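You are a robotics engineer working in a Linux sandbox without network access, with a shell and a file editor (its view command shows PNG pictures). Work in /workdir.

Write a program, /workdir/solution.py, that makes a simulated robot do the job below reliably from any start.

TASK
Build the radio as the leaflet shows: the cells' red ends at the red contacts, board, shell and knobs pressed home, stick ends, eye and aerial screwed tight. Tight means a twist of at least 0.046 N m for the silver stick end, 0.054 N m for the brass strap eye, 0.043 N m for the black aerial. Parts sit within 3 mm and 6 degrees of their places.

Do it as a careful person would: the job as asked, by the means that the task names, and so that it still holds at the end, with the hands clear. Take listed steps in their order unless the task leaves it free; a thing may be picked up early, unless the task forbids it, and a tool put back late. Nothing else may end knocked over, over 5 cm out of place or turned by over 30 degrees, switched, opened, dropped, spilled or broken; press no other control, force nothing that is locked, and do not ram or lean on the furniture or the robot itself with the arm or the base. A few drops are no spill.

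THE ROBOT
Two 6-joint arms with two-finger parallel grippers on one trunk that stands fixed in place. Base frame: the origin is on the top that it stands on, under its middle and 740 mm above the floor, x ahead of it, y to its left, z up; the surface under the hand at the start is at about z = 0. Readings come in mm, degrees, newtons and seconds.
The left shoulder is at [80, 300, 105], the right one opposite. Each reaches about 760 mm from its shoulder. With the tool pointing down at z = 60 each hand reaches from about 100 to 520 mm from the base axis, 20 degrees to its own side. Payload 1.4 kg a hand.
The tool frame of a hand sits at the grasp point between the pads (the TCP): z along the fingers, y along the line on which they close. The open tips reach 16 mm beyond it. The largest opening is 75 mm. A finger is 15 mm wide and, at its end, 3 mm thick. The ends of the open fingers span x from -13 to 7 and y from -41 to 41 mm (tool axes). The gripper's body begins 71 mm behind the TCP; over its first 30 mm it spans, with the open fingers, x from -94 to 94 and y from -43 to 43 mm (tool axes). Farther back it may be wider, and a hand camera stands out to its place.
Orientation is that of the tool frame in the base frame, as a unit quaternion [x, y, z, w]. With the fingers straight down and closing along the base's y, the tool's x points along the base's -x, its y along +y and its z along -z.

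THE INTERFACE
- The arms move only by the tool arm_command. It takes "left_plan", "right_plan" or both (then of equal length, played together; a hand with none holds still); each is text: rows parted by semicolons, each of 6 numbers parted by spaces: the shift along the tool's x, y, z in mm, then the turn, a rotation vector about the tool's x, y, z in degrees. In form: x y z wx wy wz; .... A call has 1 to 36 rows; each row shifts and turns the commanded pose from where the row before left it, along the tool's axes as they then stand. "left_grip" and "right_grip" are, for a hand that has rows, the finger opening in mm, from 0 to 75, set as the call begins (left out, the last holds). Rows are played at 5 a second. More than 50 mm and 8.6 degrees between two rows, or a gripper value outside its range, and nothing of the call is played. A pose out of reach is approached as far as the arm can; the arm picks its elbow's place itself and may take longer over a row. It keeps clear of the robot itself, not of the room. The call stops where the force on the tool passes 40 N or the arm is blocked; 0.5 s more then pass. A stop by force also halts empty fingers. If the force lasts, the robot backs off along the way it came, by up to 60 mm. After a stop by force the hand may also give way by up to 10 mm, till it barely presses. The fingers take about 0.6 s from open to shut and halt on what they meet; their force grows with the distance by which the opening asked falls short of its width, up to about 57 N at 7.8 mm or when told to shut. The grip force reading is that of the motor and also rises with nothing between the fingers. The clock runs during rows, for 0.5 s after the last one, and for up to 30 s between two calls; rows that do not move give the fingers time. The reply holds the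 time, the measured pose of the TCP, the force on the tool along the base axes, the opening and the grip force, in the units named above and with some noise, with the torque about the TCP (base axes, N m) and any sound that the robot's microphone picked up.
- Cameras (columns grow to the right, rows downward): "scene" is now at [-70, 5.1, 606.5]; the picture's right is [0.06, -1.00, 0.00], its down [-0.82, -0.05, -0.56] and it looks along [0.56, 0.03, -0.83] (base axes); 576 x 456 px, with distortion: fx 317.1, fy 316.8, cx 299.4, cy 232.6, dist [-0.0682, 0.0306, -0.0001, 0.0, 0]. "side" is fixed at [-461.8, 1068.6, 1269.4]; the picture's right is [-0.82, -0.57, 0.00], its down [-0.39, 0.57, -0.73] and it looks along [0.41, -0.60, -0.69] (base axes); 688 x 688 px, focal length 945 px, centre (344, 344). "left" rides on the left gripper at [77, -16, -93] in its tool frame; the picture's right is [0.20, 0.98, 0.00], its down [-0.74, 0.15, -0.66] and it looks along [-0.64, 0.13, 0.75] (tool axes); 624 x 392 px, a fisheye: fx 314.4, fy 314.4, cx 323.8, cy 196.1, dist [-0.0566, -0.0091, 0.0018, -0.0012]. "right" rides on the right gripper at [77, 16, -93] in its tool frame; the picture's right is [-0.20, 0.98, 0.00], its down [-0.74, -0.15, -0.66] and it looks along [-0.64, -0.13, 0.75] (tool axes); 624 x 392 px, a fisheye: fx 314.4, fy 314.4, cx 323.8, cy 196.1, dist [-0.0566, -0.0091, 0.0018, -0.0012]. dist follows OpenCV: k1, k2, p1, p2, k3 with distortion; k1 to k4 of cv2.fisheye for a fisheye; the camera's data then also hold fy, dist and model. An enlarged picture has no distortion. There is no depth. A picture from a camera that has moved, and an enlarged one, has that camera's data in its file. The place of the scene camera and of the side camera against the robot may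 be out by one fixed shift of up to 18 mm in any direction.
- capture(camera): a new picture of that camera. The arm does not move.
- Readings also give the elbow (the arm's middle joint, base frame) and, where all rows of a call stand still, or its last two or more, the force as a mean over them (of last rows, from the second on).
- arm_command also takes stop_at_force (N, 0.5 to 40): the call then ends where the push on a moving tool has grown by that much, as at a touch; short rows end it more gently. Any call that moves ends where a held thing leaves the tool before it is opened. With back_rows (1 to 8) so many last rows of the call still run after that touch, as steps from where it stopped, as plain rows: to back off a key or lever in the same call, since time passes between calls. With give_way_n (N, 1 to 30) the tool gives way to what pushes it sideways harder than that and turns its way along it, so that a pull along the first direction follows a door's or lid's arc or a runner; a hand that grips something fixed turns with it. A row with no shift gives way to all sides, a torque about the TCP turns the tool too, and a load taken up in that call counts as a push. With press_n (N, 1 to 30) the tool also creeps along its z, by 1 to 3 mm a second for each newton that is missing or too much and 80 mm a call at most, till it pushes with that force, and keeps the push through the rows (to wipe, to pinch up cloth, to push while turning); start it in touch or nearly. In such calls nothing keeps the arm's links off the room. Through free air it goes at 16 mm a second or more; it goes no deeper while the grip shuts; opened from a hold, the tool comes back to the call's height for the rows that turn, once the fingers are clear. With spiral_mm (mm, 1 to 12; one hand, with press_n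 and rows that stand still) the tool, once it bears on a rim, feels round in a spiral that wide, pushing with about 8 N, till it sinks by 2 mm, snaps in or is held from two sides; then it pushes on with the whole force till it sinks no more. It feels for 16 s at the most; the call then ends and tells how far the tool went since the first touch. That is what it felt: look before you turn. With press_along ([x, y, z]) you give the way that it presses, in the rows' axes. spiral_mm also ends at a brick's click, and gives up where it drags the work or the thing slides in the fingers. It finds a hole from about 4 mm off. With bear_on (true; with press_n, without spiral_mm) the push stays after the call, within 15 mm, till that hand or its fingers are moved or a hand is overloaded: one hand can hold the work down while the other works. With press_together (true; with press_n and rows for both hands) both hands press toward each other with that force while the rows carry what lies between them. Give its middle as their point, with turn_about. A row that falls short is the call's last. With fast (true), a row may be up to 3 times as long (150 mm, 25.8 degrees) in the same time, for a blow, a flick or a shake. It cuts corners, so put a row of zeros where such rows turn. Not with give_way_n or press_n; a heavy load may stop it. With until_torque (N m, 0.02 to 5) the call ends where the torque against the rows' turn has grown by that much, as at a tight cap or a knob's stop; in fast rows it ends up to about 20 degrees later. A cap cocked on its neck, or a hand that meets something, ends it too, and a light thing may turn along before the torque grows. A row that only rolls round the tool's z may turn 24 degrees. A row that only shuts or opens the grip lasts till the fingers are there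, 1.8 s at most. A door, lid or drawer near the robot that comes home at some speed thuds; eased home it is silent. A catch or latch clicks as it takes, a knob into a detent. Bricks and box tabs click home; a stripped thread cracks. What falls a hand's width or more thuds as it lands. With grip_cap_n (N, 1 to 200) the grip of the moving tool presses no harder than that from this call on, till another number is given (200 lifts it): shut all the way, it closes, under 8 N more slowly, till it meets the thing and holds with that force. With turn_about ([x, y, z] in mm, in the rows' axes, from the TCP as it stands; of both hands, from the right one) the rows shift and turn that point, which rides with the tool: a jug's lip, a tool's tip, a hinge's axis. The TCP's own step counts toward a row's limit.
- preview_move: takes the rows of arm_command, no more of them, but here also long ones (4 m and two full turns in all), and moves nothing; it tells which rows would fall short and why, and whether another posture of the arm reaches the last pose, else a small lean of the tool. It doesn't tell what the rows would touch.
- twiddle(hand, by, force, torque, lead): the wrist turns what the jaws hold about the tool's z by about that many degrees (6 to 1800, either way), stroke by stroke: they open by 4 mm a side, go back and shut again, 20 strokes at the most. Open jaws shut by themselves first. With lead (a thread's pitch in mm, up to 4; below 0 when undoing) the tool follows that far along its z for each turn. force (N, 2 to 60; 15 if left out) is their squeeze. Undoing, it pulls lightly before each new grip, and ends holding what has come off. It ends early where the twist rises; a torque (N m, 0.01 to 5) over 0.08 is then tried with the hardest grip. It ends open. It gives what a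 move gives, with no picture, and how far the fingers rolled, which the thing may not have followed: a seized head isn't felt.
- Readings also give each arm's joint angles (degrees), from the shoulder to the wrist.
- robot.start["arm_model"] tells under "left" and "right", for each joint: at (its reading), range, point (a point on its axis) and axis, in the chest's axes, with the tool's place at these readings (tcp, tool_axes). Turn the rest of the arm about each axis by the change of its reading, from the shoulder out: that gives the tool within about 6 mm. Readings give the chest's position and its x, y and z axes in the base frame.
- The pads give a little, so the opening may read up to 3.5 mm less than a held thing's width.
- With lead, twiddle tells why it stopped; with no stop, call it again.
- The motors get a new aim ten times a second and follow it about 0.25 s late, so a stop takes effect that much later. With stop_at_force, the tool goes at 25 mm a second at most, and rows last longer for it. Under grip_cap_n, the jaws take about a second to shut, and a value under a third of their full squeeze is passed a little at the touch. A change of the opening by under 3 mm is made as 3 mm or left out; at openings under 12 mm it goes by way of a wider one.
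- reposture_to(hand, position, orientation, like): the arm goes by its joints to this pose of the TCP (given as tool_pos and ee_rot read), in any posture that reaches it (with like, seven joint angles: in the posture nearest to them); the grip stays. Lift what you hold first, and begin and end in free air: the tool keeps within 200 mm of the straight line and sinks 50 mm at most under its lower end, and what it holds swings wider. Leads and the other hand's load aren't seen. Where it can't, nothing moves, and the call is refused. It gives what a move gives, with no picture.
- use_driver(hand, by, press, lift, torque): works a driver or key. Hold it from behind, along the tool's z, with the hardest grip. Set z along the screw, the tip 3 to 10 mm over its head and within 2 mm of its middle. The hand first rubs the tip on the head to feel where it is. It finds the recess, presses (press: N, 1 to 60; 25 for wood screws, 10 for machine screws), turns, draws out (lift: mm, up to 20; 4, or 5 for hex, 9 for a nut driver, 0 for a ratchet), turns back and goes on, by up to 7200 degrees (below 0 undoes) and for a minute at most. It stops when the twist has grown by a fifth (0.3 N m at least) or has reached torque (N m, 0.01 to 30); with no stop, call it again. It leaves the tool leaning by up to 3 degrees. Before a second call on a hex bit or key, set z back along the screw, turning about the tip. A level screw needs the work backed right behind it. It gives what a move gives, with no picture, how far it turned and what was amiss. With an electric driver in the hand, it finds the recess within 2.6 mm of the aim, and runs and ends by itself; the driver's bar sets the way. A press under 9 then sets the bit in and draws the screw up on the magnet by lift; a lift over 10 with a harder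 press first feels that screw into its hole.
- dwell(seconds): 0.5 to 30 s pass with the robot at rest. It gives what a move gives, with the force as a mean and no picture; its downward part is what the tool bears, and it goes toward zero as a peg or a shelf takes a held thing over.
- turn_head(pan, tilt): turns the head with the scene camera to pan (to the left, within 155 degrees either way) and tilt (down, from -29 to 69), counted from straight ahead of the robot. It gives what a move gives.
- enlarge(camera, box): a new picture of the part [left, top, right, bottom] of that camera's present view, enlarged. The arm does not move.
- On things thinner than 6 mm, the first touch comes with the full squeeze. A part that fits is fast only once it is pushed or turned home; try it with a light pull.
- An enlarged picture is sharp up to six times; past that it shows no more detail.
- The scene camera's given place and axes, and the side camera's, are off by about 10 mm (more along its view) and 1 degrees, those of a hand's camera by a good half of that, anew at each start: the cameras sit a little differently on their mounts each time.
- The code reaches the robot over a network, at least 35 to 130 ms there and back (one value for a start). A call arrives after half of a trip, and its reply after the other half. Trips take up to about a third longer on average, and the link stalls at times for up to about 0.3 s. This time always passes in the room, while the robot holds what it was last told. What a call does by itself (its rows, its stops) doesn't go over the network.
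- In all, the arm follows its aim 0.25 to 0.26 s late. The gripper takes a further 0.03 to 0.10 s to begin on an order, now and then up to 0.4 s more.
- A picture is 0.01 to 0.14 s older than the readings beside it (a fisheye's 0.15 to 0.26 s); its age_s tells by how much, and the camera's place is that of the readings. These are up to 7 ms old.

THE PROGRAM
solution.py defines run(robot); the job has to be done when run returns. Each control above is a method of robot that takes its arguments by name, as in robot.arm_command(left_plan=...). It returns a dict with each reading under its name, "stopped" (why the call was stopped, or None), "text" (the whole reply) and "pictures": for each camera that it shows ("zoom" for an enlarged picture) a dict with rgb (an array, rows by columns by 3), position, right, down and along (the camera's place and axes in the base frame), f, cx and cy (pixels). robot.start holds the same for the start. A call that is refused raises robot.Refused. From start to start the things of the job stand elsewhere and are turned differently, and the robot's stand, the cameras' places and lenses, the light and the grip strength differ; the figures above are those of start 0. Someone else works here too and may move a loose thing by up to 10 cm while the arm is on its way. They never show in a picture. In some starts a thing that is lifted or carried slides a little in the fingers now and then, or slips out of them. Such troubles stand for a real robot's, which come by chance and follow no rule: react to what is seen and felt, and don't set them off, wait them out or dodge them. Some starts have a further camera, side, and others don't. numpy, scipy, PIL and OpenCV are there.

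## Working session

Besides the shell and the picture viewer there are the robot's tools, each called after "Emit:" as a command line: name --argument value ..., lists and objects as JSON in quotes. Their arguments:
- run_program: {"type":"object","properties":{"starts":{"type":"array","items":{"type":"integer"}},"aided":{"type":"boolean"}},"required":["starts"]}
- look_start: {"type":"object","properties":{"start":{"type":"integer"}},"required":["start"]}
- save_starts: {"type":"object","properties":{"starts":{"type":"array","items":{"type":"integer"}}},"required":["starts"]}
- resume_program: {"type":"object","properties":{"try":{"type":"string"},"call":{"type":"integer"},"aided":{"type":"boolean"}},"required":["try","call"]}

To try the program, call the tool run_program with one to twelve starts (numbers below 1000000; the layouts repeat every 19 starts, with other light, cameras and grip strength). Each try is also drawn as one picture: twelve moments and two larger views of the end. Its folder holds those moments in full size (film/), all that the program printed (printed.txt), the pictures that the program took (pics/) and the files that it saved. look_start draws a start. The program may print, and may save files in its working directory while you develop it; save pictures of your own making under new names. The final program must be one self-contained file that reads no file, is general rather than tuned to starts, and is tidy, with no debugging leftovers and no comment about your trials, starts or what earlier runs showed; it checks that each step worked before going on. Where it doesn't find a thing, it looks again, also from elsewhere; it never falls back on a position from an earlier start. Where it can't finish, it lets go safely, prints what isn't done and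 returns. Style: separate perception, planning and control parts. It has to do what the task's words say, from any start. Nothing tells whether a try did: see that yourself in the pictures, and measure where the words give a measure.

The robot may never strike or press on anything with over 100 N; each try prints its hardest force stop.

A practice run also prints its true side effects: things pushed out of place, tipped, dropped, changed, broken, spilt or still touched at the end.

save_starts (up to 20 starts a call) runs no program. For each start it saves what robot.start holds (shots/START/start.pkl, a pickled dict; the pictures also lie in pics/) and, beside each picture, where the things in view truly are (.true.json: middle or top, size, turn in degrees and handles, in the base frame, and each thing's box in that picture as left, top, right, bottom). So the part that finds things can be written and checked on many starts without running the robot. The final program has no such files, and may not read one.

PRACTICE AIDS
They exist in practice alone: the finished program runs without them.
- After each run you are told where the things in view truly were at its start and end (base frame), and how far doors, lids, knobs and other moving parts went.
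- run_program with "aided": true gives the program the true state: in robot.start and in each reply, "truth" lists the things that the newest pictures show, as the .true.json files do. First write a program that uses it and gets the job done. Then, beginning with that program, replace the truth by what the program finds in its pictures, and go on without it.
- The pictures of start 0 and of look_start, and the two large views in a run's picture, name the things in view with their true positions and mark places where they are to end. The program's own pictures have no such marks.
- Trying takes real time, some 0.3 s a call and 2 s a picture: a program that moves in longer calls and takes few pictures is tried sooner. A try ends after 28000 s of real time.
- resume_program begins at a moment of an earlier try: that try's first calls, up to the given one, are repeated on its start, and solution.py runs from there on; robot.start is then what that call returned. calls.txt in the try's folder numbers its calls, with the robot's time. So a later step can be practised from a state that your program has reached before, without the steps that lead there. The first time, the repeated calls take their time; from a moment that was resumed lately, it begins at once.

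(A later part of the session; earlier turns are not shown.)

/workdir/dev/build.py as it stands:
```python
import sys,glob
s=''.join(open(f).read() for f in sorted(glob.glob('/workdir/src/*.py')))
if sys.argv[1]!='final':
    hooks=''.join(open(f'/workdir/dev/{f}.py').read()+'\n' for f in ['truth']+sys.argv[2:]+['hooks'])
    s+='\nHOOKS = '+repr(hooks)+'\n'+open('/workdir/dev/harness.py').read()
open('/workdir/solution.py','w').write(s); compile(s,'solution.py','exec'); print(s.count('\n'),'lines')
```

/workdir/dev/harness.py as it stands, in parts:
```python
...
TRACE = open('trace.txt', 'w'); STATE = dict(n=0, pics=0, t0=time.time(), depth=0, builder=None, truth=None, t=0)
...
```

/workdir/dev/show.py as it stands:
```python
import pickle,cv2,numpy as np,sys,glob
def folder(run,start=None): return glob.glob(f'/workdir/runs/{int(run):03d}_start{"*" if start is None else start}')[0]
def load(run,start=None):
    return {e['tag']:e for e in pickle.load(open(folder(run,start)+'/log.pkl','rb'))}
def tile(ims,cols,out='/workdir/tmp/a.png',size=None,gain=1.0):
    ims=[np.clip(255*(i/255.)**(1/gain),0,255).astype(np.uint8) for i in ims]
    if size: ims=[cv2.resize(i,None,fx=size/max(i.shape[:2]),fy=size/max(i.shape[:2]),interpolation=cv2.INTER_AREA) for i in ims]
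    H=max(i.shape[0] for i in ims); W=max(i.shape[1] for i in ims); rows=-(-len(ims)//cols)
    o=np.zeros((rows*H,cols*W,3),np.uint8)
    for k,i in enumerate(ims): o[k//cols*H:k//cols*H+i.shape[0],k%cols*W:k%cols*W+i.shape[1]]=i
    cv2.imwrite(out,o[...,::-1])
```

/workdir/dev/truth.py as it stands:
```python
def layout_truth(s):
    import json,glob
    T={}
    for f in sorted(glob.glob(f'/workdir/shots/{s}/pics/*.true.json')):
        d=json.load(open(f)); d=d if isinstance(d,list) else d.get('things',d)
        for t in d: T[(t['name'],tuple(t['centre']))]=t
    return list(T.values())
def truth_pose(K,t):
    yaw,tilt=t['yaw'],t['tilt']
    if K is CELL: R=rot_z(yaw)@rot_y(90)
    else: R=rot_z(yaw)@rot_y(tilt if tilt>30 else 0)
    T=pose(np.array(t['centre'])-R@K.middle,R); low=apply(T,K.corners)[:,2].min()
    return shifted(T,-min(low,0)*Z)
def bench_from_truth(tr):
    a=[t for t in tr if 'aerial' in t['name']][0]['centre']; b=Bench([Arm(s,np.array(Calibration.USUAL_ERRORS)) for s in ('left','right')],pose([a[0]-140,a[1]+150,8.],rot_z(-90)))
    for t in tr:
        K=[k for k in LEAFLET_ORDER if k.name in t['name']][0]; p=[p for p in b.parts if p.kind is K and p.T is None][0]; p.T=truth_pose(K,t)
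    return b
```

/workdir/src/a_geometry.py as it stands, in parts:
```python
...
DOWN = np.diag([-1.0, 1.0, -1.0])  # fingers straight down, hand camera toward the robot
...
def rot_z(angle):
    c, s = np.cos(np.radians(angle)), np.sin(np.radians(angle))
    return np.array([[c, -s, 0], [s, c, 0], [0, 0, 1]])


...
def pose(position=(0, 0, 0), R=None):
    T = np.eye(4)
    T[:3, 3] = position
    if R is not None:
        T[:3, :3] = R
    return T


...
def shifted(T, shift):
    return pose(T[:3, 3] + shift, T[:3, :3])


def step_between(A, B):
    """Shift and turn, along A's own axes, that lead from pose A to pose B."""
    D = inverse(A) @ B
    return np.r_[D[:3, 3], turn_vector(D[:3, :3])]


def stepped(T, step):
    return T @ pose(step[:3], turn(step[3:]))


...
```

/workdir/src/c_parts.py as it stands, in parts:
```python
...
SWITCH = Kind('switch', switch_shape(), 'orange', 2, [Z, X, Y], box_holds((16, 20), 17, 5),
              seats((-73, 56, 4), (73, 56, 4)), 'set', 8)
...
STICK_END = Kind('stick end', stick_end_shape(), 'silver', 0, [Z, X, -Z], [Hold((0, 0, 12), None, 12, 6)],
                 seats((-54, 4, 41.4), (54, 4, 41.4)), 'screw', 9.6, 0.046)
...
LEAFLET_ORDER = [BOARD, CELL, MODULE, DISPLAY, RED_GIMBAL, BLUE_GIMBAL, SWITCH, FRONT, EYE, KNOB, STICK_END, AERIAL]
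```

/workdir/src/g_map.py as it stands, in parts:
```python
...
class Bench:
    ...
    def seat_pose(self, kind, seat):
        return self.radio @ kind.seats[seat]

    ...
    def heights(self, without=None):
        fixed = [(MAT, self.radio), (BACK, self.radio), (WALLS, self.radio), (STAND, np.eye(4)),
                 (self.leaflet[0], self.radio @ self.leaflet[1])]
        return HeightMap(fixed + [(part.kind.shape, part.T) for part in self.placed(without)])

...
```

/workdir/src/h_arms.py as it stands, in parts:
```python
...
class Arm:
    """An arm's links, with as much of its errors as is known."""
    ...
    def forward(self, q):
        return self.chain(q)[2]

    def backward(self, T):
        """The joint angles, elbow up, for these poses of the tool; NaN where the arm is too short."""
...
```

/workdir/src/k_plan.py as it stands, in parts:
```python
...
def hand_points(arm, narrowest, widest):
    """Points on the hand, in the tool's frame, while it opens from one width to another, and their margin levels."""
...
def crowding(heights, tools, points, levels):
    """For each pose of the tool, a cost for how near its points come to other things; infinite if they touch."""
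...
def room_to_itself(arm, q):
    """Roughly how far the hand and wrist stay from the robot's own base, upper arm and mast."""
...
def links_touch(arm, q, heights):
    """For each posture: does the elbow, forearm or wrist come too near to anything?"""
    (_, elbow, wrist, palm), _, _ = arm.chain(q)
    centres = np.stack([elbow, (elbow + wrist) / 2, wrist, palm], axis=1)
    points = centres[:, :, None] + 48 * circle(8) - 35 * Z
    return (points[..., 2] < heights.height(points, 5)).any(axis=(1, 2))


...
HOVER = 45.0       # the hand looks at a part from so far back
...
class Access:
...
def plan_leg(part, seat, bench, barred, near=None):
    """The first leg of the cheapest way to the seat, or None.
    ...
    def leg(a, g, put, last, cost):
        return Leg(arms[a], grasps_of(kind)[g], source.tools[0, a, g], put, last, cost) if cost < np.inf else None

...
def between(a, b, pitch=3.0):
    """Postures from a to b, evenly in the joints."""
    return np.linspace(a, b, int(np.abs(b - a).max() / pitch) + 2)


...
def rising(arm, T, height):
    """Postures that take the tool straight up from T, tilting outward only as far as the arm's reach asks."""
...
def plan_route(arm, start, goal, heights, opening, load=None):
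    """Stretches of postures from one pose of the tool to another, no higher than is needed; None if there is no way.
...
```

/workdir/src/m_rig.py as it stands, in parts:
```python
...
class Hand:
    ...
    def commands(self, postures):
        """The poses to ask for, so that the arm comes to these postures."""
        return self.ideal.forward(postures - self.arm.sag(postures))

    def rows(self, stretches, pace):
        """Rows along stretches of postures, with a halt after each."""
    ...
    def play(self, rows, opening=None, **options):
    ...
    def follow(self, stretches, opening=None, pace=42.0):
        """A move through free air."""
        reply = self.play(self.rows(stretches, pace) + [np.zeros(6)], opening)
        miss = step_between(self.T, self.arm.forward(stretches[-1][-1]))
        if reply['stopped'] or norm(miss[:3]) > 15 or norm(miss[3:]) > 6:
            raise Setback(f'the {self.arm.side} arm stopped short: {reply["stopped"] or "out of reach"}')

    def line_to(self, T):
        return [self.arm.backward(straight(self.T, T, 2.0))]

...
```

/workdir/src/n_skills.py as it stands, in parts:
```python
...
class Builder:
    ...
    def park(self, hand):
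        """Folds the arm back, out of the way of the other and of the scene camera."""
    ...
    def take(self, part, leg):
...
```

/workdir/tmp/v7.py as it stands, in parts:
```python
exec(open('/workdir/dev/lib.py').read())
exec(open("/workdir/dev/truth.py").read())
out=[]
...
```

```bash
cd /workdir && cat > tmp/w1.py <<'EOF'
exec(open('/workdir/dev/lib.py').read())
M=pickle.load(open('runs/016_start0/moves.pkl','rb'))
for side in ('left',):
    A=Arm(side); m=[x for x in M if x['side']==side]; C=m[0]['p0'].copy(); O0=C.copy()
    for x in m:
        for r in x['rows']: C=stepped(C,r)
        print(x['tag'].ljust(6),x['rows'][0][:3],'moved',step_between(x['p0'],x['p1'])[:3],'cum cmd-meas',step_between(x['p1'],C)[:3],'dq',(A.backward(C)-A.backward(x['p1'])))
EOF
python tmp/w1.py
```

```text
idle   [0. 0. 0.] moved [-0.08  0.06  0.  ] cum cmd-meas [ 0.08 -0.06 -0.  ] dq [ 0.01 -0.02  0.03 -0.01  0.    0.01]
idle   [0. 0. 0.] moved [0.  0.  0.1] cum cmd-meas [ 0.08 -0.06 -0.1 ] dq [ 0.01 -0.02  0.01  0.01  0.    0.01]
idle   [0. 0. 0.] moved [0. 0. 0.] cum cmd-meas [ 0.08 -0.06 -0.1 ] dq [ 0.02 -0.14  0.18 -0.15  0.03  0.02]
step2  [ 0.  0. 10.] moved [ 1.73 -0.44 10.59] cum cmd-meas [-1.66  0.39 -0.7 ] dq [-0.08 -0.22  0.08 -0.47 -0.07  0.04]
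idle   [0. 0. 0.] moved [0. 0. 0.] cum cmd-meas [-1.66  0.39 -0.7 ] dq [-0.08 -0.22  0.08 -0.47 -0.07  0.04]
step2  [0.  0.  0.6] moved [0. 0. 0.] cum cmd-meas [-1.67  0.39 -0.1 ] dq [-0.07 -0.22  0.22 -0.61 -0.07  0.04]
step2  [0.  0.  0.6] moved [0.12 0.3  0.6 ] cum cmd-meas [-1.79  0.08 -0.1 ] dq [-0.03 -0.2   0.18 -0.6  -0.07  0.08]
step2  [-0.  -0.  -0.6] moved [0. 0. 0.] cum cmd-meas [-1.78  0.09 -0.7 ] dq [-0.03 -0.2   0.04 -0.46 -0.07  0.08]
step2  [-0.  -0.  -0.6] moved [ 0.58 -0.09  0.2 ] cum cmd-meas [-2.35  0.17 -1.5 ] dq [-0.03 -0.16 -0.22 -0.35 -0.04  0.08]
step2  [-0.  -0.  -0.6] moved [ 0.12 -0.49 -0.59] cum cmd-meas [-2.46  0.67 -1.5 ] dq [-0.11  0.   -0.45 -0.17 -0.07  0.04]
step2  [-0.  -0.  -0.6] moved [-0.12 -0.3  -0.4 ] cum cmd-meas [-2.34  0.97 -1.7 ] dq [-0.13  0.13 -0.67  0.07  0.01  0.12]
step2  [0. 0. 2.] moved [ 0.16 -0.12  0.5 ] cum cmd-meas [-2.52  1.09 -0.21] dq [-0.17  0.01 -0.17 -0.46 -0.07 -0.02]
idle   [0. 0. 0.] moved [0. 0. 0.] cum cmd-meas [-2.52  1.09 -0.21] dq [-0.17  0.01 -0.17 -0.46 -0.07 -0.02]
step2  [-0. -0. -2.] moved [ 0.01 -0.15 -0.5 ] cum cmd-meas [-2.51  1.23 -1.71] dq [-0.19  0.03 -0.53 -0.11 -0.07 -0.04]
idle   [0. 0. 0.] moved [-0.  -0.  -0.1] cum cmd-meas [-2.51  1.24 -1.6 ] dq [-0.17  0.18 -0.72  0.07  0.01  0.09]
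step2  [ -0.  -0. -10.] moved [ -0.77   0.88 -11.01] cum cmd-meas [-1.65  0.35 -0.59] dq [-0.05  0.06 -0.29 -0.13 -0.02  0.06]
idle   [0. 0. 0.] moved [0. 0. 0.] cum cmd-meas [-1.65  0.35 -0.59] dq [-0.06  0.18 -0.46  0.03 -0.05  0.05]
step2  [0. 0. 3.] moved [-0.12 -0.15  0.8 ] cum cmd-meas [-1.55  0.5   1.6 ] dq [-0.07 -0.    0.31 -0.67 -0.02  0.08]
idle   [0. 0. 0.] moved [0.  0.  0.1] cum cmd-meas [-1.55  0.5   1.5 ] dq [-0.07 -0.    0.28 -0.64 -0.02  0.08]
step2  [-0. -0. -3.] moved [-0.02  0.13 -1.1 ] cum cmd-meas [-1.51  0.37 -0.39] dq [-0.07  0.14 -0.35 -0.04 -0.05  0.04]
idle   [0. 0. 0.] moved [0. 0. 0.] cum cmd-meas [-1.51  0.37 -0.39] dq [-0.07  0.14 -0.35 -0.04 -0.05  0.04]
step0  [10.  0.  0.] moved [10.76 -0.35  0.82] cum cmd-meas [-2.27  0.69 -1.19] dq [-0.1  -0.16 -0.15 -0.42 -0.04  0.01]
idle   [0. 0. 0.] moved [ 0.08 -0.06  0.  ] cum cmd-meas [-2.34  0.76 -1.19] dq [-0.11 -0.14 -0.18 -0.4  -0.04  0.  ]
step0  [0.6 0.  0. ] moved [0. 0. 0.] cum cmd-meas [-1.74  0.76 -1.18] dq [-0.12 -0.29  0.06 -0.49 -0.04 -0.01]
step0  [0.6 0.  0. ] moved [ 1.33  0.19 -0.2 ] cum cmd-meas [-2.47  0.56 -0.97] dq [-0.08 -0.11 -0.17 -0.44 -0.04  0.03]
step0  [-0.6 -0.  -0. ] moved [-1.87  0.24 -1.4 ] cum cmd-meas [-1.2   0.33  0.43] dq [-0.05 -0.08  0.15 -0.44 -0.02  0.06]
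step0  [-0.6 -0.  -0. ] moved [-0.06 -0.08  0.  ] cum cmd-meas [-1.74  0.4   0.43] dq [-0.06  0.06 -0.06 -0.37 -0.02  0.05]
step0  [-0.6 -0.  -0. ] moved [0. 0. 0.] cum cmd-meas [-2.34  0.41  0.43] dq [-0.05  0.22 -0.29 -0.28 -0.02  0.06]
step0  [-0.6 -0.  -0. ] moved [0. 0. 0.] cum cmd-meas [-2.94  0.41  0.42] dq [-0.04  0.37 -0.53 -0.2  -0.02  0.07]
step0  [2. 0. 0.] moved [ 1.47 -0.42  0.9 ] cum cmd-meas [-2.4   0.83 -0.47] dq [-0.13 -0.02 -0.19 -0.41 -0.07 -0.02]
idle   [0. 0. 0.] moved [0. 0. 0.] cum cmd-meas [-2.4   0.83 -0.47] dq [-0.13 -0.02 -0.19 -0.41 -0.07 -0.02]
step0  [-2. -0. -0.] moved [-1.86  0.1  -1.4 ] cum cmd-meas [-2.54  0.73  0.92] dq [-0.09  0.39 -0.42 -0.21 -0.05 -0.09]
idle   [0. 0. 0.] moved [-0.08  0.06 -0.1 ] cum cmd-meas [-2.46  0.66  1.02] dq [-0.09  0.36 -0.37 -0.25 -0.05 -0.08]
step0  [-10.  -0.  -0.] moved [-10.27  -0.18   1.08] cum cmd-meas [-2.19  0.85 -0.1 ] dq [-0.1   0.49 -0.8   0.21  0.03  0.05]
idle   [0. 0. 0.] moved [-0.14 -0.01  0.  ] cum cmd-meas [-2.04  0.86 -0.1 ] dq [-0.1   0.45 -0.75  0.19  0.03  0.05]
step0  [3. 0. 0.] moved [2.52 0.52 0.97] cum cmd-meas [-1.56  0.33 -1.08] dq [-0.08 -0.11 -0.15 -0.23 -0.1   0.03]
idle   [0. 0. 0.] moved [ 0.06  0.08 -0.  ] cum cmd-meas [-1.62  0.25 -1.07] dq [-0.07 -0.1  -0.18 -0.23 -0.1   0.04]
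step0  [-3. -0. -0.] moved [-3.36 -0.61 -1.28] cum cmd-meas [-1.26  0.86  0.19] dq [-0.11  0.23 -0.34 -0.    0.03  0.04]
idle   [0. 0. 0.] moved [0. 0. 0.] cum cmd-meas [-1.26  0.86  0.19] dq [-0.11  0.23 -0.34 -0.    0.03  0.04]
step1  [ 0. 10.  0.] moved [ 0.1  10.44 -0.52] cum cmd-meas [-1.34  0.42  0.7 ] dq [-0.08  0.21 -0.19 -0.16 -0.08  0.03]
idle   [0. 0. 0.] moved [0. 0. 0.] cum cmd-meas [-1.34  0.42  0.7 ] dq [-0.08  0.21 -0.19 -0.16 -0.08  0.03]
step1  [0.  0.6 0. ] moved [-0.08  0.06  0.  ] cum cmd-meas [-1.26  0.95  0.7 ] dq [-0.16  0.2  -0.18 -0.16 -0.09 -0.05]
step1  [0.  0.6 0. ] moved [-0.03  0.28 -0.4 ] cum cmd-meas [-1.23  1.27  1.1 ] dq [-0.19  0.19 -0.07 -0.26 -0.09 -0.19]
step1  [-0.  -0.6 -0. ] moved [ 0.9  -0.48  0.7 ] cum cmd-meas [-2.14  1.15  0.4 ] dq [-0.19  0.29 -0.41 -0.15 -0.17 -0.19]
step1  [-0.  -0.6 -0. ] moved [-0.27 -0.17 -0.2 ] cum cmd-meas [-1.87  0.72  0.6 ] dq [-0.11  0.36 -0.45 -0.05 -0.08 -0.1 ]
step1  [-0.  -0.6 -0. ] moved [ 0.8  -0.77  1.2 ] cum cmd-meas [-2.66  0.89 -0.61] dq [-0.11  0.35 -0.75  0.04 -0.03  0.04]
step1  [-0.  -0.6 -0. ] moved [-0.  -0.  -0.1] cum cmd-meas [-2.66  0.29 -0.51] dq [-0.03  0.33 -0.7   0.01 -0.03  0.12]
step1  [0. 2. 0.] moved [-0.18  1.19 -0.11] cum cmd-meas [-2.48  1.1  -0.4 ] dq [-0.13  0.3  -0.63 -0.04 -0.03 -0.13]
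idle   [0. 0. 0.] moved [0. 0. 0.] cum cmd-meas [-2.48  1.1  -0.4 ] dq [-0.13  0.3  -0.63 -0.04 -0.03 -0.13]
step1  [-0. -2. -0.] moved [-0.24 -1.23 -0.09] cum cmd-meas [-2.24  0.34 -0.31] dq [-0.04  0.22 -0.47 -0.11 -0.03  0.11]
idle   [0. 0. 0.] moved [ 0.06  0.08 -0.  ] cum cmd-meas [-2.3   0.26 -0.31] dq [-0.03  0.23 -0.5  -0.1  -0.03  0.12]
step1  [ -0. -10.  -0.] moved [  0.59 -10.23   0.91] cum cmd-meas [-2.9   0.51 -1.23] dq [-0.11  0.02 -0.43 -0.31 -0.04  0.41]
idle   [0. 0. 0.] moved [ 0.  -0.  -0.1] cum cmd-meas [-2.9   0.51 -1.13] dq [-0.11  0.01 -0.4  -0.34 -0.04  0.41]
step1  [0. 3. 0.] moved [-0.03  1.98 -0.32] cum cmd-meas [-2.86  1.51 -0.81] dq [-0.22  0.14 -0.5  -0.25 -0.07 -0.07]
idle   [0. 0. 0.] moved [-0.08  0.06 -0.  ] cum cmd-meas [-2.78  1.45 -0.81] dq [-0.21  0.12 -0.47 -0.26 -0.07 -0.06]
step1  [-0. -3. -0.] moved [-0.1  -1.99  0.32] cum cmd-meas [-2.69  0.45 -1.13] dq [-0.1   0.08 -0.48 -0.21 -0.07  0.27]
idle   [0. 0. 0.] moved [0. 0. 0.] cum cmd-meas [-2.69  0.45 -1.13] dq [-0.1   0.08 -0.48 -0.21 -0.07  0.27]
rand   [ 0.25 -1.39  0.15] moved [ 0.52 -1.86  0.82] cum cmd-meas [-2.96  0.93 -1.8 ] dq [-0.17  0.05 -0.61 -0.17 -0.04  0.35]
rand   [ 2.06 -5.27  5.05] moved [ 2.08 -5.24  4.76] cum cmd-meas [-3.09  0.88 -1.48] dq [-0.15 -0.06 -0.38 -0.39  0.01  0.37]
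rand   [-1.37 -1.79 -3.14] moved [-3.4  -1.63 -4.99] cum cmd-meas [-1.03  0.72  0.36] dq [-0.13  0.16 -0.19 -0.09  0.03  0.38]
rand   [2.8  2.02 3.73] moved [3.89 1.66 4.64] cum cmd-meas [-2.11  1.06 -0.56] dq [-0.17 -0.21  0.08 -0.59 -0.03  0.09]
rand   [2.68 0.79 0.99] moved [2.62 0.03 0.9 ] cum cmd-meas [-2.07  1.8  -0.45] dq [-0.25 -0.33  0.27 -0.77  0.   -0.1 ]
rand   [ 2.81 -2.63 -0.14] moved [ 3.43 -1.04 -0.48] cum cmd-meas [-2.7   0.21 -0.06] dq [-0.06 -0.08 -0.02 -0.63 -0.02  0.31]
rand   [ 1.15 -1.36  2.16] moved [ 1.48 -1.47  3.02] cum cmd-meas [-3.07  0.32 -0.9 ] dq [-0.07 -0.1  -0.2  -0.54  0.01  0.44]
rand   [-1.06  2.02  0.42] moved [-1.22  1.81 -0.22] cum cmd-meas [-2.9   0.52 -0.26] dq [-0.06  0.24 -0.5  -0.21  0.02  0.09]
rand   [ 1.39 -4.55 -2.58] moved [ 0.07 -3.99 -1.46] cum cmd-meas [-1.58 -0.04 -1.36] dq [-0.04  0.02 -0.41  0.02 -0.01  0.47]
rand   [ 4.03  0.53 -0.24] moved [ 5.52  0.18 -0.44] cum cmd-meas [-3.05  0.27 -1.17] dq [-0.06  0.01 -0.4  -0.33 -0.02  0.3 ]
rand   [ 2.89  2.25 -0.14] moved [3.   1.41 0.59] cum cmd-meas [-3.14  1.09 -1.86] dq [-0.15 -0.07 -0.46 -0.31  0.01  0.  ]
rand   [-1.93  5.88  2.07] moved [-2.49  6.23 -0.38] cum cmd-meas [-2.59  0.74  0.57] dq [-0.1   0.28 -0.35 -0.29 -0.02  0.01]
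rand   [-4.72  2.52  2.31] moved [-3.85  1.94  2.6 ] cum cmd-meas [-3.47  1.32  0.25] dq [-0.16  0.51 -0.78 -0.09 -0.02 -0.16]
rand   [ 2.44 -1.21  4.41] moved [ 2.65 -1.33  5.2 ] cum cmd-meas [-3.69  1.45 -0.55] dq [-0.2   0.18 -0.52 -0.39 -0.04 -0.05]
```

```bash
cd /workdir && cat > dev/x3.py <<'EOF'
def dev_run(robot):
    b=Builder(robot); out=[]; rng=np.random.default_rng(int(robot.start['left_force'][0]*10+100))
    L,R=b.rig.hands.values()
    for h,ps in ((L,[(360,90,100),(230,200,100)]),(R,[(280,-130,100),(330,20,75)])):
      for p in ps:
        T0=pose(p,rot_z(40*h.arm.sign)@DOWN); h.follow(h.line_to(T0)); a=h.arm
        for mode,(up,least,n) in enumerate([(8,0,1),(8,1,1),(8,1,2),(8,1,4),(8,1.6,2),(8,1.6,6)]):
            E=[]
            for k in range(6):
                T=shifted(T0,rng.normal(0,.5,3)); q=a.backward(T); d=a.backward(shifted(T0,up*Z))-a.backward(T0); d=np.where(d>0,1,-1)*np.maximum(abs(d),least*np.array([.3,.8,1,1,.3,.8]))
                P=[h.read_pose]+list(h.commands(np.linspace(q+d,q,n+1))); rows=[step_between(A,B) for A,B in zip(P,P[1:])]; z=[np.zeros(6)]
                h.play(rows[:1]+z+rows[1:]+z); E.append(rot_z(-a.sign*q[0])@(h.T[:3,3]-T[:3,3]))
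            T=shifted(T,-8*Z); h.play(h.rows(h.line_to(T),4)); e=rot_z(-a.sign*q[0])@(h.T[:3,3]-T[:3,3])
            print(a.side[0],p,mode,np.sqrt((np.array(E[1:])**2).mean(0)),E[0],'then',e-E[-1],file=TRACE,flush=True)
      b.park(h)
EOF
python dev/build.py dev x3
```

```text
2073 lines
```

Emit:
run_program --starts '[0]' --aided true

```text
start 0: the program ran to its end; ended at 296 s after 174 calls; force stops 0; side effects: none; picture: runs/017_start0/film.png
truly, at the start (base frame, mm): yellow cell middle [173.0, -56.0, 17.0], turned 21.0 degrees; yellow cell middle [249.0, -104.0, 17.0], turned 87.0 degrees; black display middle [157.0, -147.0, 22.0], turned -92.0 degrees; purple radio module middle [260.0, -326.0, 30.0], turned -84.0 degrees; red gimbal middle [453.0, 170.0, 32.0], turned 61.0 degrees; orange switch middle [159.0, -356.0, 8.0], turned -31.0 degrees; blue gimbal middle [418.0, -317.0, 32.0], turned 173.0 degrees; orange switch middle [221.0, -184.0, 32.0], turned -15.0 degrees; green main board middle [271.0, -179.0, 15.0], turned 95.0 degrees; white front shell middle [306.0, 365.0, 21.0], turned 139.0 degrees; silver stick end middle [353.0, -224.0, 14.0], turned -101.0 degrees; black knob middle [159.0, 158.0, 16.0], turned 176.0 degrees; silver stick end middle [370.0, -308.0, 14.0], turned -109.0 degrees; black knob middle [255.0, 225.0, 16.0], turned -90.0 degrees; brass strap eye middle [310.0, 225.0, 21.0], turned -90.0 degrees; black aerial middle [405.0, -60.0, 48.0], turned -90.0 degrees
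truly, at the end (base frame, mm): yellow cell middle [173.0, -56.0, 17.0], turned 21.0 degrees; yellow cell middle [249.0, -104.0, 17.0], turned 87.0 degrees; black display middle [157.0, -147.0, 22.0], turned -92.0 degrees; purple radio module middle [260.0, -326.0, 30.0], turned -84.0 degrees; red gimbal middle [453.0, 170.0, 32.0], turned 61.0 degrees; orange switch middle [159.0, -356.0, 8.0], turned -31.0 degrees; blue gimbal middle [418.0, -317.0, 32.0], turned 173.0 degrees; orange switch middle [221.0, -184.0, 32.0], turned -15.0 degrees; green main board middle [271.0, -179.0, 15.0], turned 95.0 degrees; white front shell middle [306.0, 365.0, 21.0], turned 139.0 degrees; silver stick end middle [353.0, -224.0, 14.0], turned -101.0 degrees; black knob middle [159.0, 158.0, 16.0], turned 176.0 degrees; silver stick end middle [370.0, -308.0, 14.0], turned -109.0 degrees; black knob middle [255.0, 225.0, 16.0], turned -90.0 degrees; brass strap eye middle [310.0, 225.0, 21.0], turned -90.0 degrees; black aerial middle [405.0, -60.0, 48.0], turned -90.0 degrees
real 286 cpu 2
```

```bash
cd /workdir && grep "^[lr] " runs/017_start0/trace.txt
```

```text
l (360, 90, 100) 0 [0.65 0.57 1.33] [-2.32 -0.1  -0.18] then [-0.33  0.82  1.91]
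l (360, 90, 100) 1 [0.47 0.65 0.74] [-0.06  0.9  -0.42] then [-0.94 -1.42 -0.51]
l (360, 90, 100) 2 [0.36 0.52 1.14] [ 0.21  0.3  -0.34] then [ 0.98 -0.34  1.89]
l (360, 90, 100) 3 [0.35 0.4  0.46] [-0.69 -0.16 -1.98] then [ 0.78 -0.73  1.89]
l (360, 90, 100) 4 [0.58 0.3  0.49] [ 0.3   0.77 -1.41] then [ 0.17 -0.06  2.2 ]
l (360, 90, 100) 5 [0.34 0.28 0.41] [-0.11  0.64 -1.49] then [-0.12  0.15 -0.7 ]
l (230, 200, 100) 0 [0.66 0.78 0.91] [-1.03 -0.96  0.85] then [ 1.08 -0.32 -1.89]
l (230, 200, 100) 1 [0.27 0.78 0.59] [-0.01  0.43  0.78] then [ 0.77 -1.36  1.7 ]
l (230, 200, 100) 2 [0.54 0.52 0.64] [-0.07 -0.09 -0.87] then [ 1.13 -0.43  1.31]
l (230, 200, 100) 3 [0.69 0.53 0.72] [0.1  0.86 0.07] then [0.13 0.6  0.91]
l (230, 200, 100) 4 [0.86 0.32 0.51] [-0.22  0.57 -0.95] then [ 0.34 -0.67 -0.4 ]
l (230, 200, 100) 5 [0.77 0.39 0.53] [ 0.98  1.59 -0.06] then [ 0.38 -0.18  1.01]
r (280, -130, 100) 0 [0.83 0.48 1.05] [-0.48 -0.05 -1.04] then [ 0.24 -0.52  1.01]
r (280, -130, 100) 1 [0.3  0.42 0.51] [-0.09 -1.49  2.46] then [-0.91  0.23 -1.09]
r (280, -130, 100) 2 [0.54 0.83 0.48] [-0.05 -0.74  0.61] then [-1.07  0.36 -0.09]
r (280, -130, 100) 3 [0.54 0.37 0.44] [-0.72 -0.32  0.05] then [-0.17  0.69  0.  ]
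r (280, -130, 100) 4 [0.71 0.87 0.47] [-0.12  0.52 -0.12] then [ 0.68  0.02 -0.9 ]
r (280, -130, 100) 5 [0.41 0.72 0.34] [-0.6  -0.42 -0.23] then [ 0.12  1.08 -0.8 ]
r (330, 20, 75) 0 [0.87 0.44 1.52] [0.47 0.42 0.88] then [-2.06 -0.67 -5.79]
r (330, 20, 75) 1 [0.42 0.59 0.67] [-0.57 -0.41  0.7 ] then [0.7  1.51 1.07]
r (330, 20, 75) 2 [0.49 0.61 0.67] [ 0.41 -0.43 -0.65] then [-0.   -0.04 -1.71]
r (330, 20, 75) 3 [0.56 0.45 0.34] [-0.82 -0.4   0.07] then [ 0.42 -0.44  2.6 ]
r (330, 20, 75) 4 [0.58 0.67 0.34] [ 0.52 -0.96 -2.69] then [-1.76  0.17  0.81]
r (330, 20, 75) 5 [0.37 0.95 0.66] [ 0.47 -1.09 -0.63] then [ 0.18 -0.64  2.1 ]
```

```bash
cd /workdir
cat > tmp/w2.py <<'EOF'
exec(open('/workdir/dev/lib.py').read()); exec(open('/workdir/dev/truth.py').read())
for s,K,i in ((0,SWITCH,0),(4,STICK_END,1),(9,STICK_END,1),(13,SWITCH,1),(17,STICK_END,1)):
    b=bench_from_truth(layout_truth(s)); 
    for k in LEAFLET_ORDER[:LEAFLET_ORDER.index(K)]:
        for j,p in enumerate([p for p in b.parts if p.kind is k]): p.T=b.seat_pose(k,j); p.seat=j
    part=[p for p in b.parts if p.kind is K][i]; leg=plan_leg(part,b.seat_pose(K,i),b,[]); arm=leg.arm; H=b.heights()
    hov=stepped(leg.take,np.r_[0,0,-HOVER,0,0,0]); q=arm.backward(hov); w=min(75,leg.grasp.width+24); P,Lv=hand_points(arm,w,w)
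    print(s,part.T[:3,3],'z',leg.take[:3,2],'q',q,'room',room_to_itself(arm,q[None]),links_touch(arm,q[None],H),crowding(H,hov[None],P,Lv))
    up=rising(arm,hov,155); print('   rise',len(up),room_to_itself(arm,up).round(),links_touch(arm,up,H).sum(),crowding(H,arm.forward(up),P,np.maximum(Lv,2)))
    home=np.array([0,0,100,70,90,0.]); w=between(up[-1],home,1.5); print('   home',room_to_itself(arm,w).min(),links_touch(arm,w,H).sum(),crowding(H,arm.forward(w),P,np.maximum(Lv,2)).max(),plan_route(arm,arm.forward(home),hov,H,40) is not None)
EOF
python tmp/w2.py
```

```text
0 [ 138.32 -343.57    8.  ] z [-0.53  0.32 -0.79] q [-30.16  21.22 115.27  81.99  89.8    0.91] room [34.28] [ True] [0.]
   rise 12 [34. 33. 32. 31. 30. 30. 30. 31. 32. 33. 35. 37.] 3 [0. 0. 0. 0. 0. 0. 0. 0. 0. 0. 0. 0.]
   home 37.22230842025719 0 0.0 False
4 [ 415.42 -313.3    14.  ] z [ 0.15  0.6  -0.79] q [-31.87  30.25  96.25  67.39  54.54  67.87] room [156.24] [ True] [0.]
   rise 11 [156. 156. 156. 156. 156. 156. 156. 156. 156. 156. 156.] 9 [0. 0. 0. 0. 0. 0. 0. 0. 0. 0. 0.]
   home 101.85488829613513 0 0.0 False
9 [ 329.17 -235.      6.  ] z [ 0.01  0.62 -0.79] q [ -10.95    5.99  117.26   65.     52.82 -102.52] room [135.41] [ True] [inf]
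   rise 12 [135. 137. 139. 141. 143. 142. 142. 142. 142. 142. 144. 144.] 10 [inf inf inf inf inf inf inf inf inf inf inf inf]
   home 94.85412669785777 0 inf False
13 [ 427.84 -303.59    8.  ] z [ 0.15  0.6  -0.79] q [-19.51  23.24  95.2   66.38  52.47 -96.96] room [156.24] [ True] [inf]
   rise 12 [156. 156. 156. 156. 156. 156. 156. 156. 156. 156. 156. 156.] 12 [inf inf inf inf inf inf inf inf inf inf inf inf]
   home 100.72687423906129 8 inf False
17 [ 406. -294.   20.] z [ 0.15  0.69 -0.71] q [ -20.57   21.31  101.07   66.6    45.91 -101.97] room [156.24] [ True] [inf]
   rise 12 [156. 156. 156. 156. 156. 156. 156. 156. 156. 156. 156. 156.] 12 [inf inf inf inf inf inf inf inf inf inf inf inf]
   home 99.26707460101989 9 inf False
```

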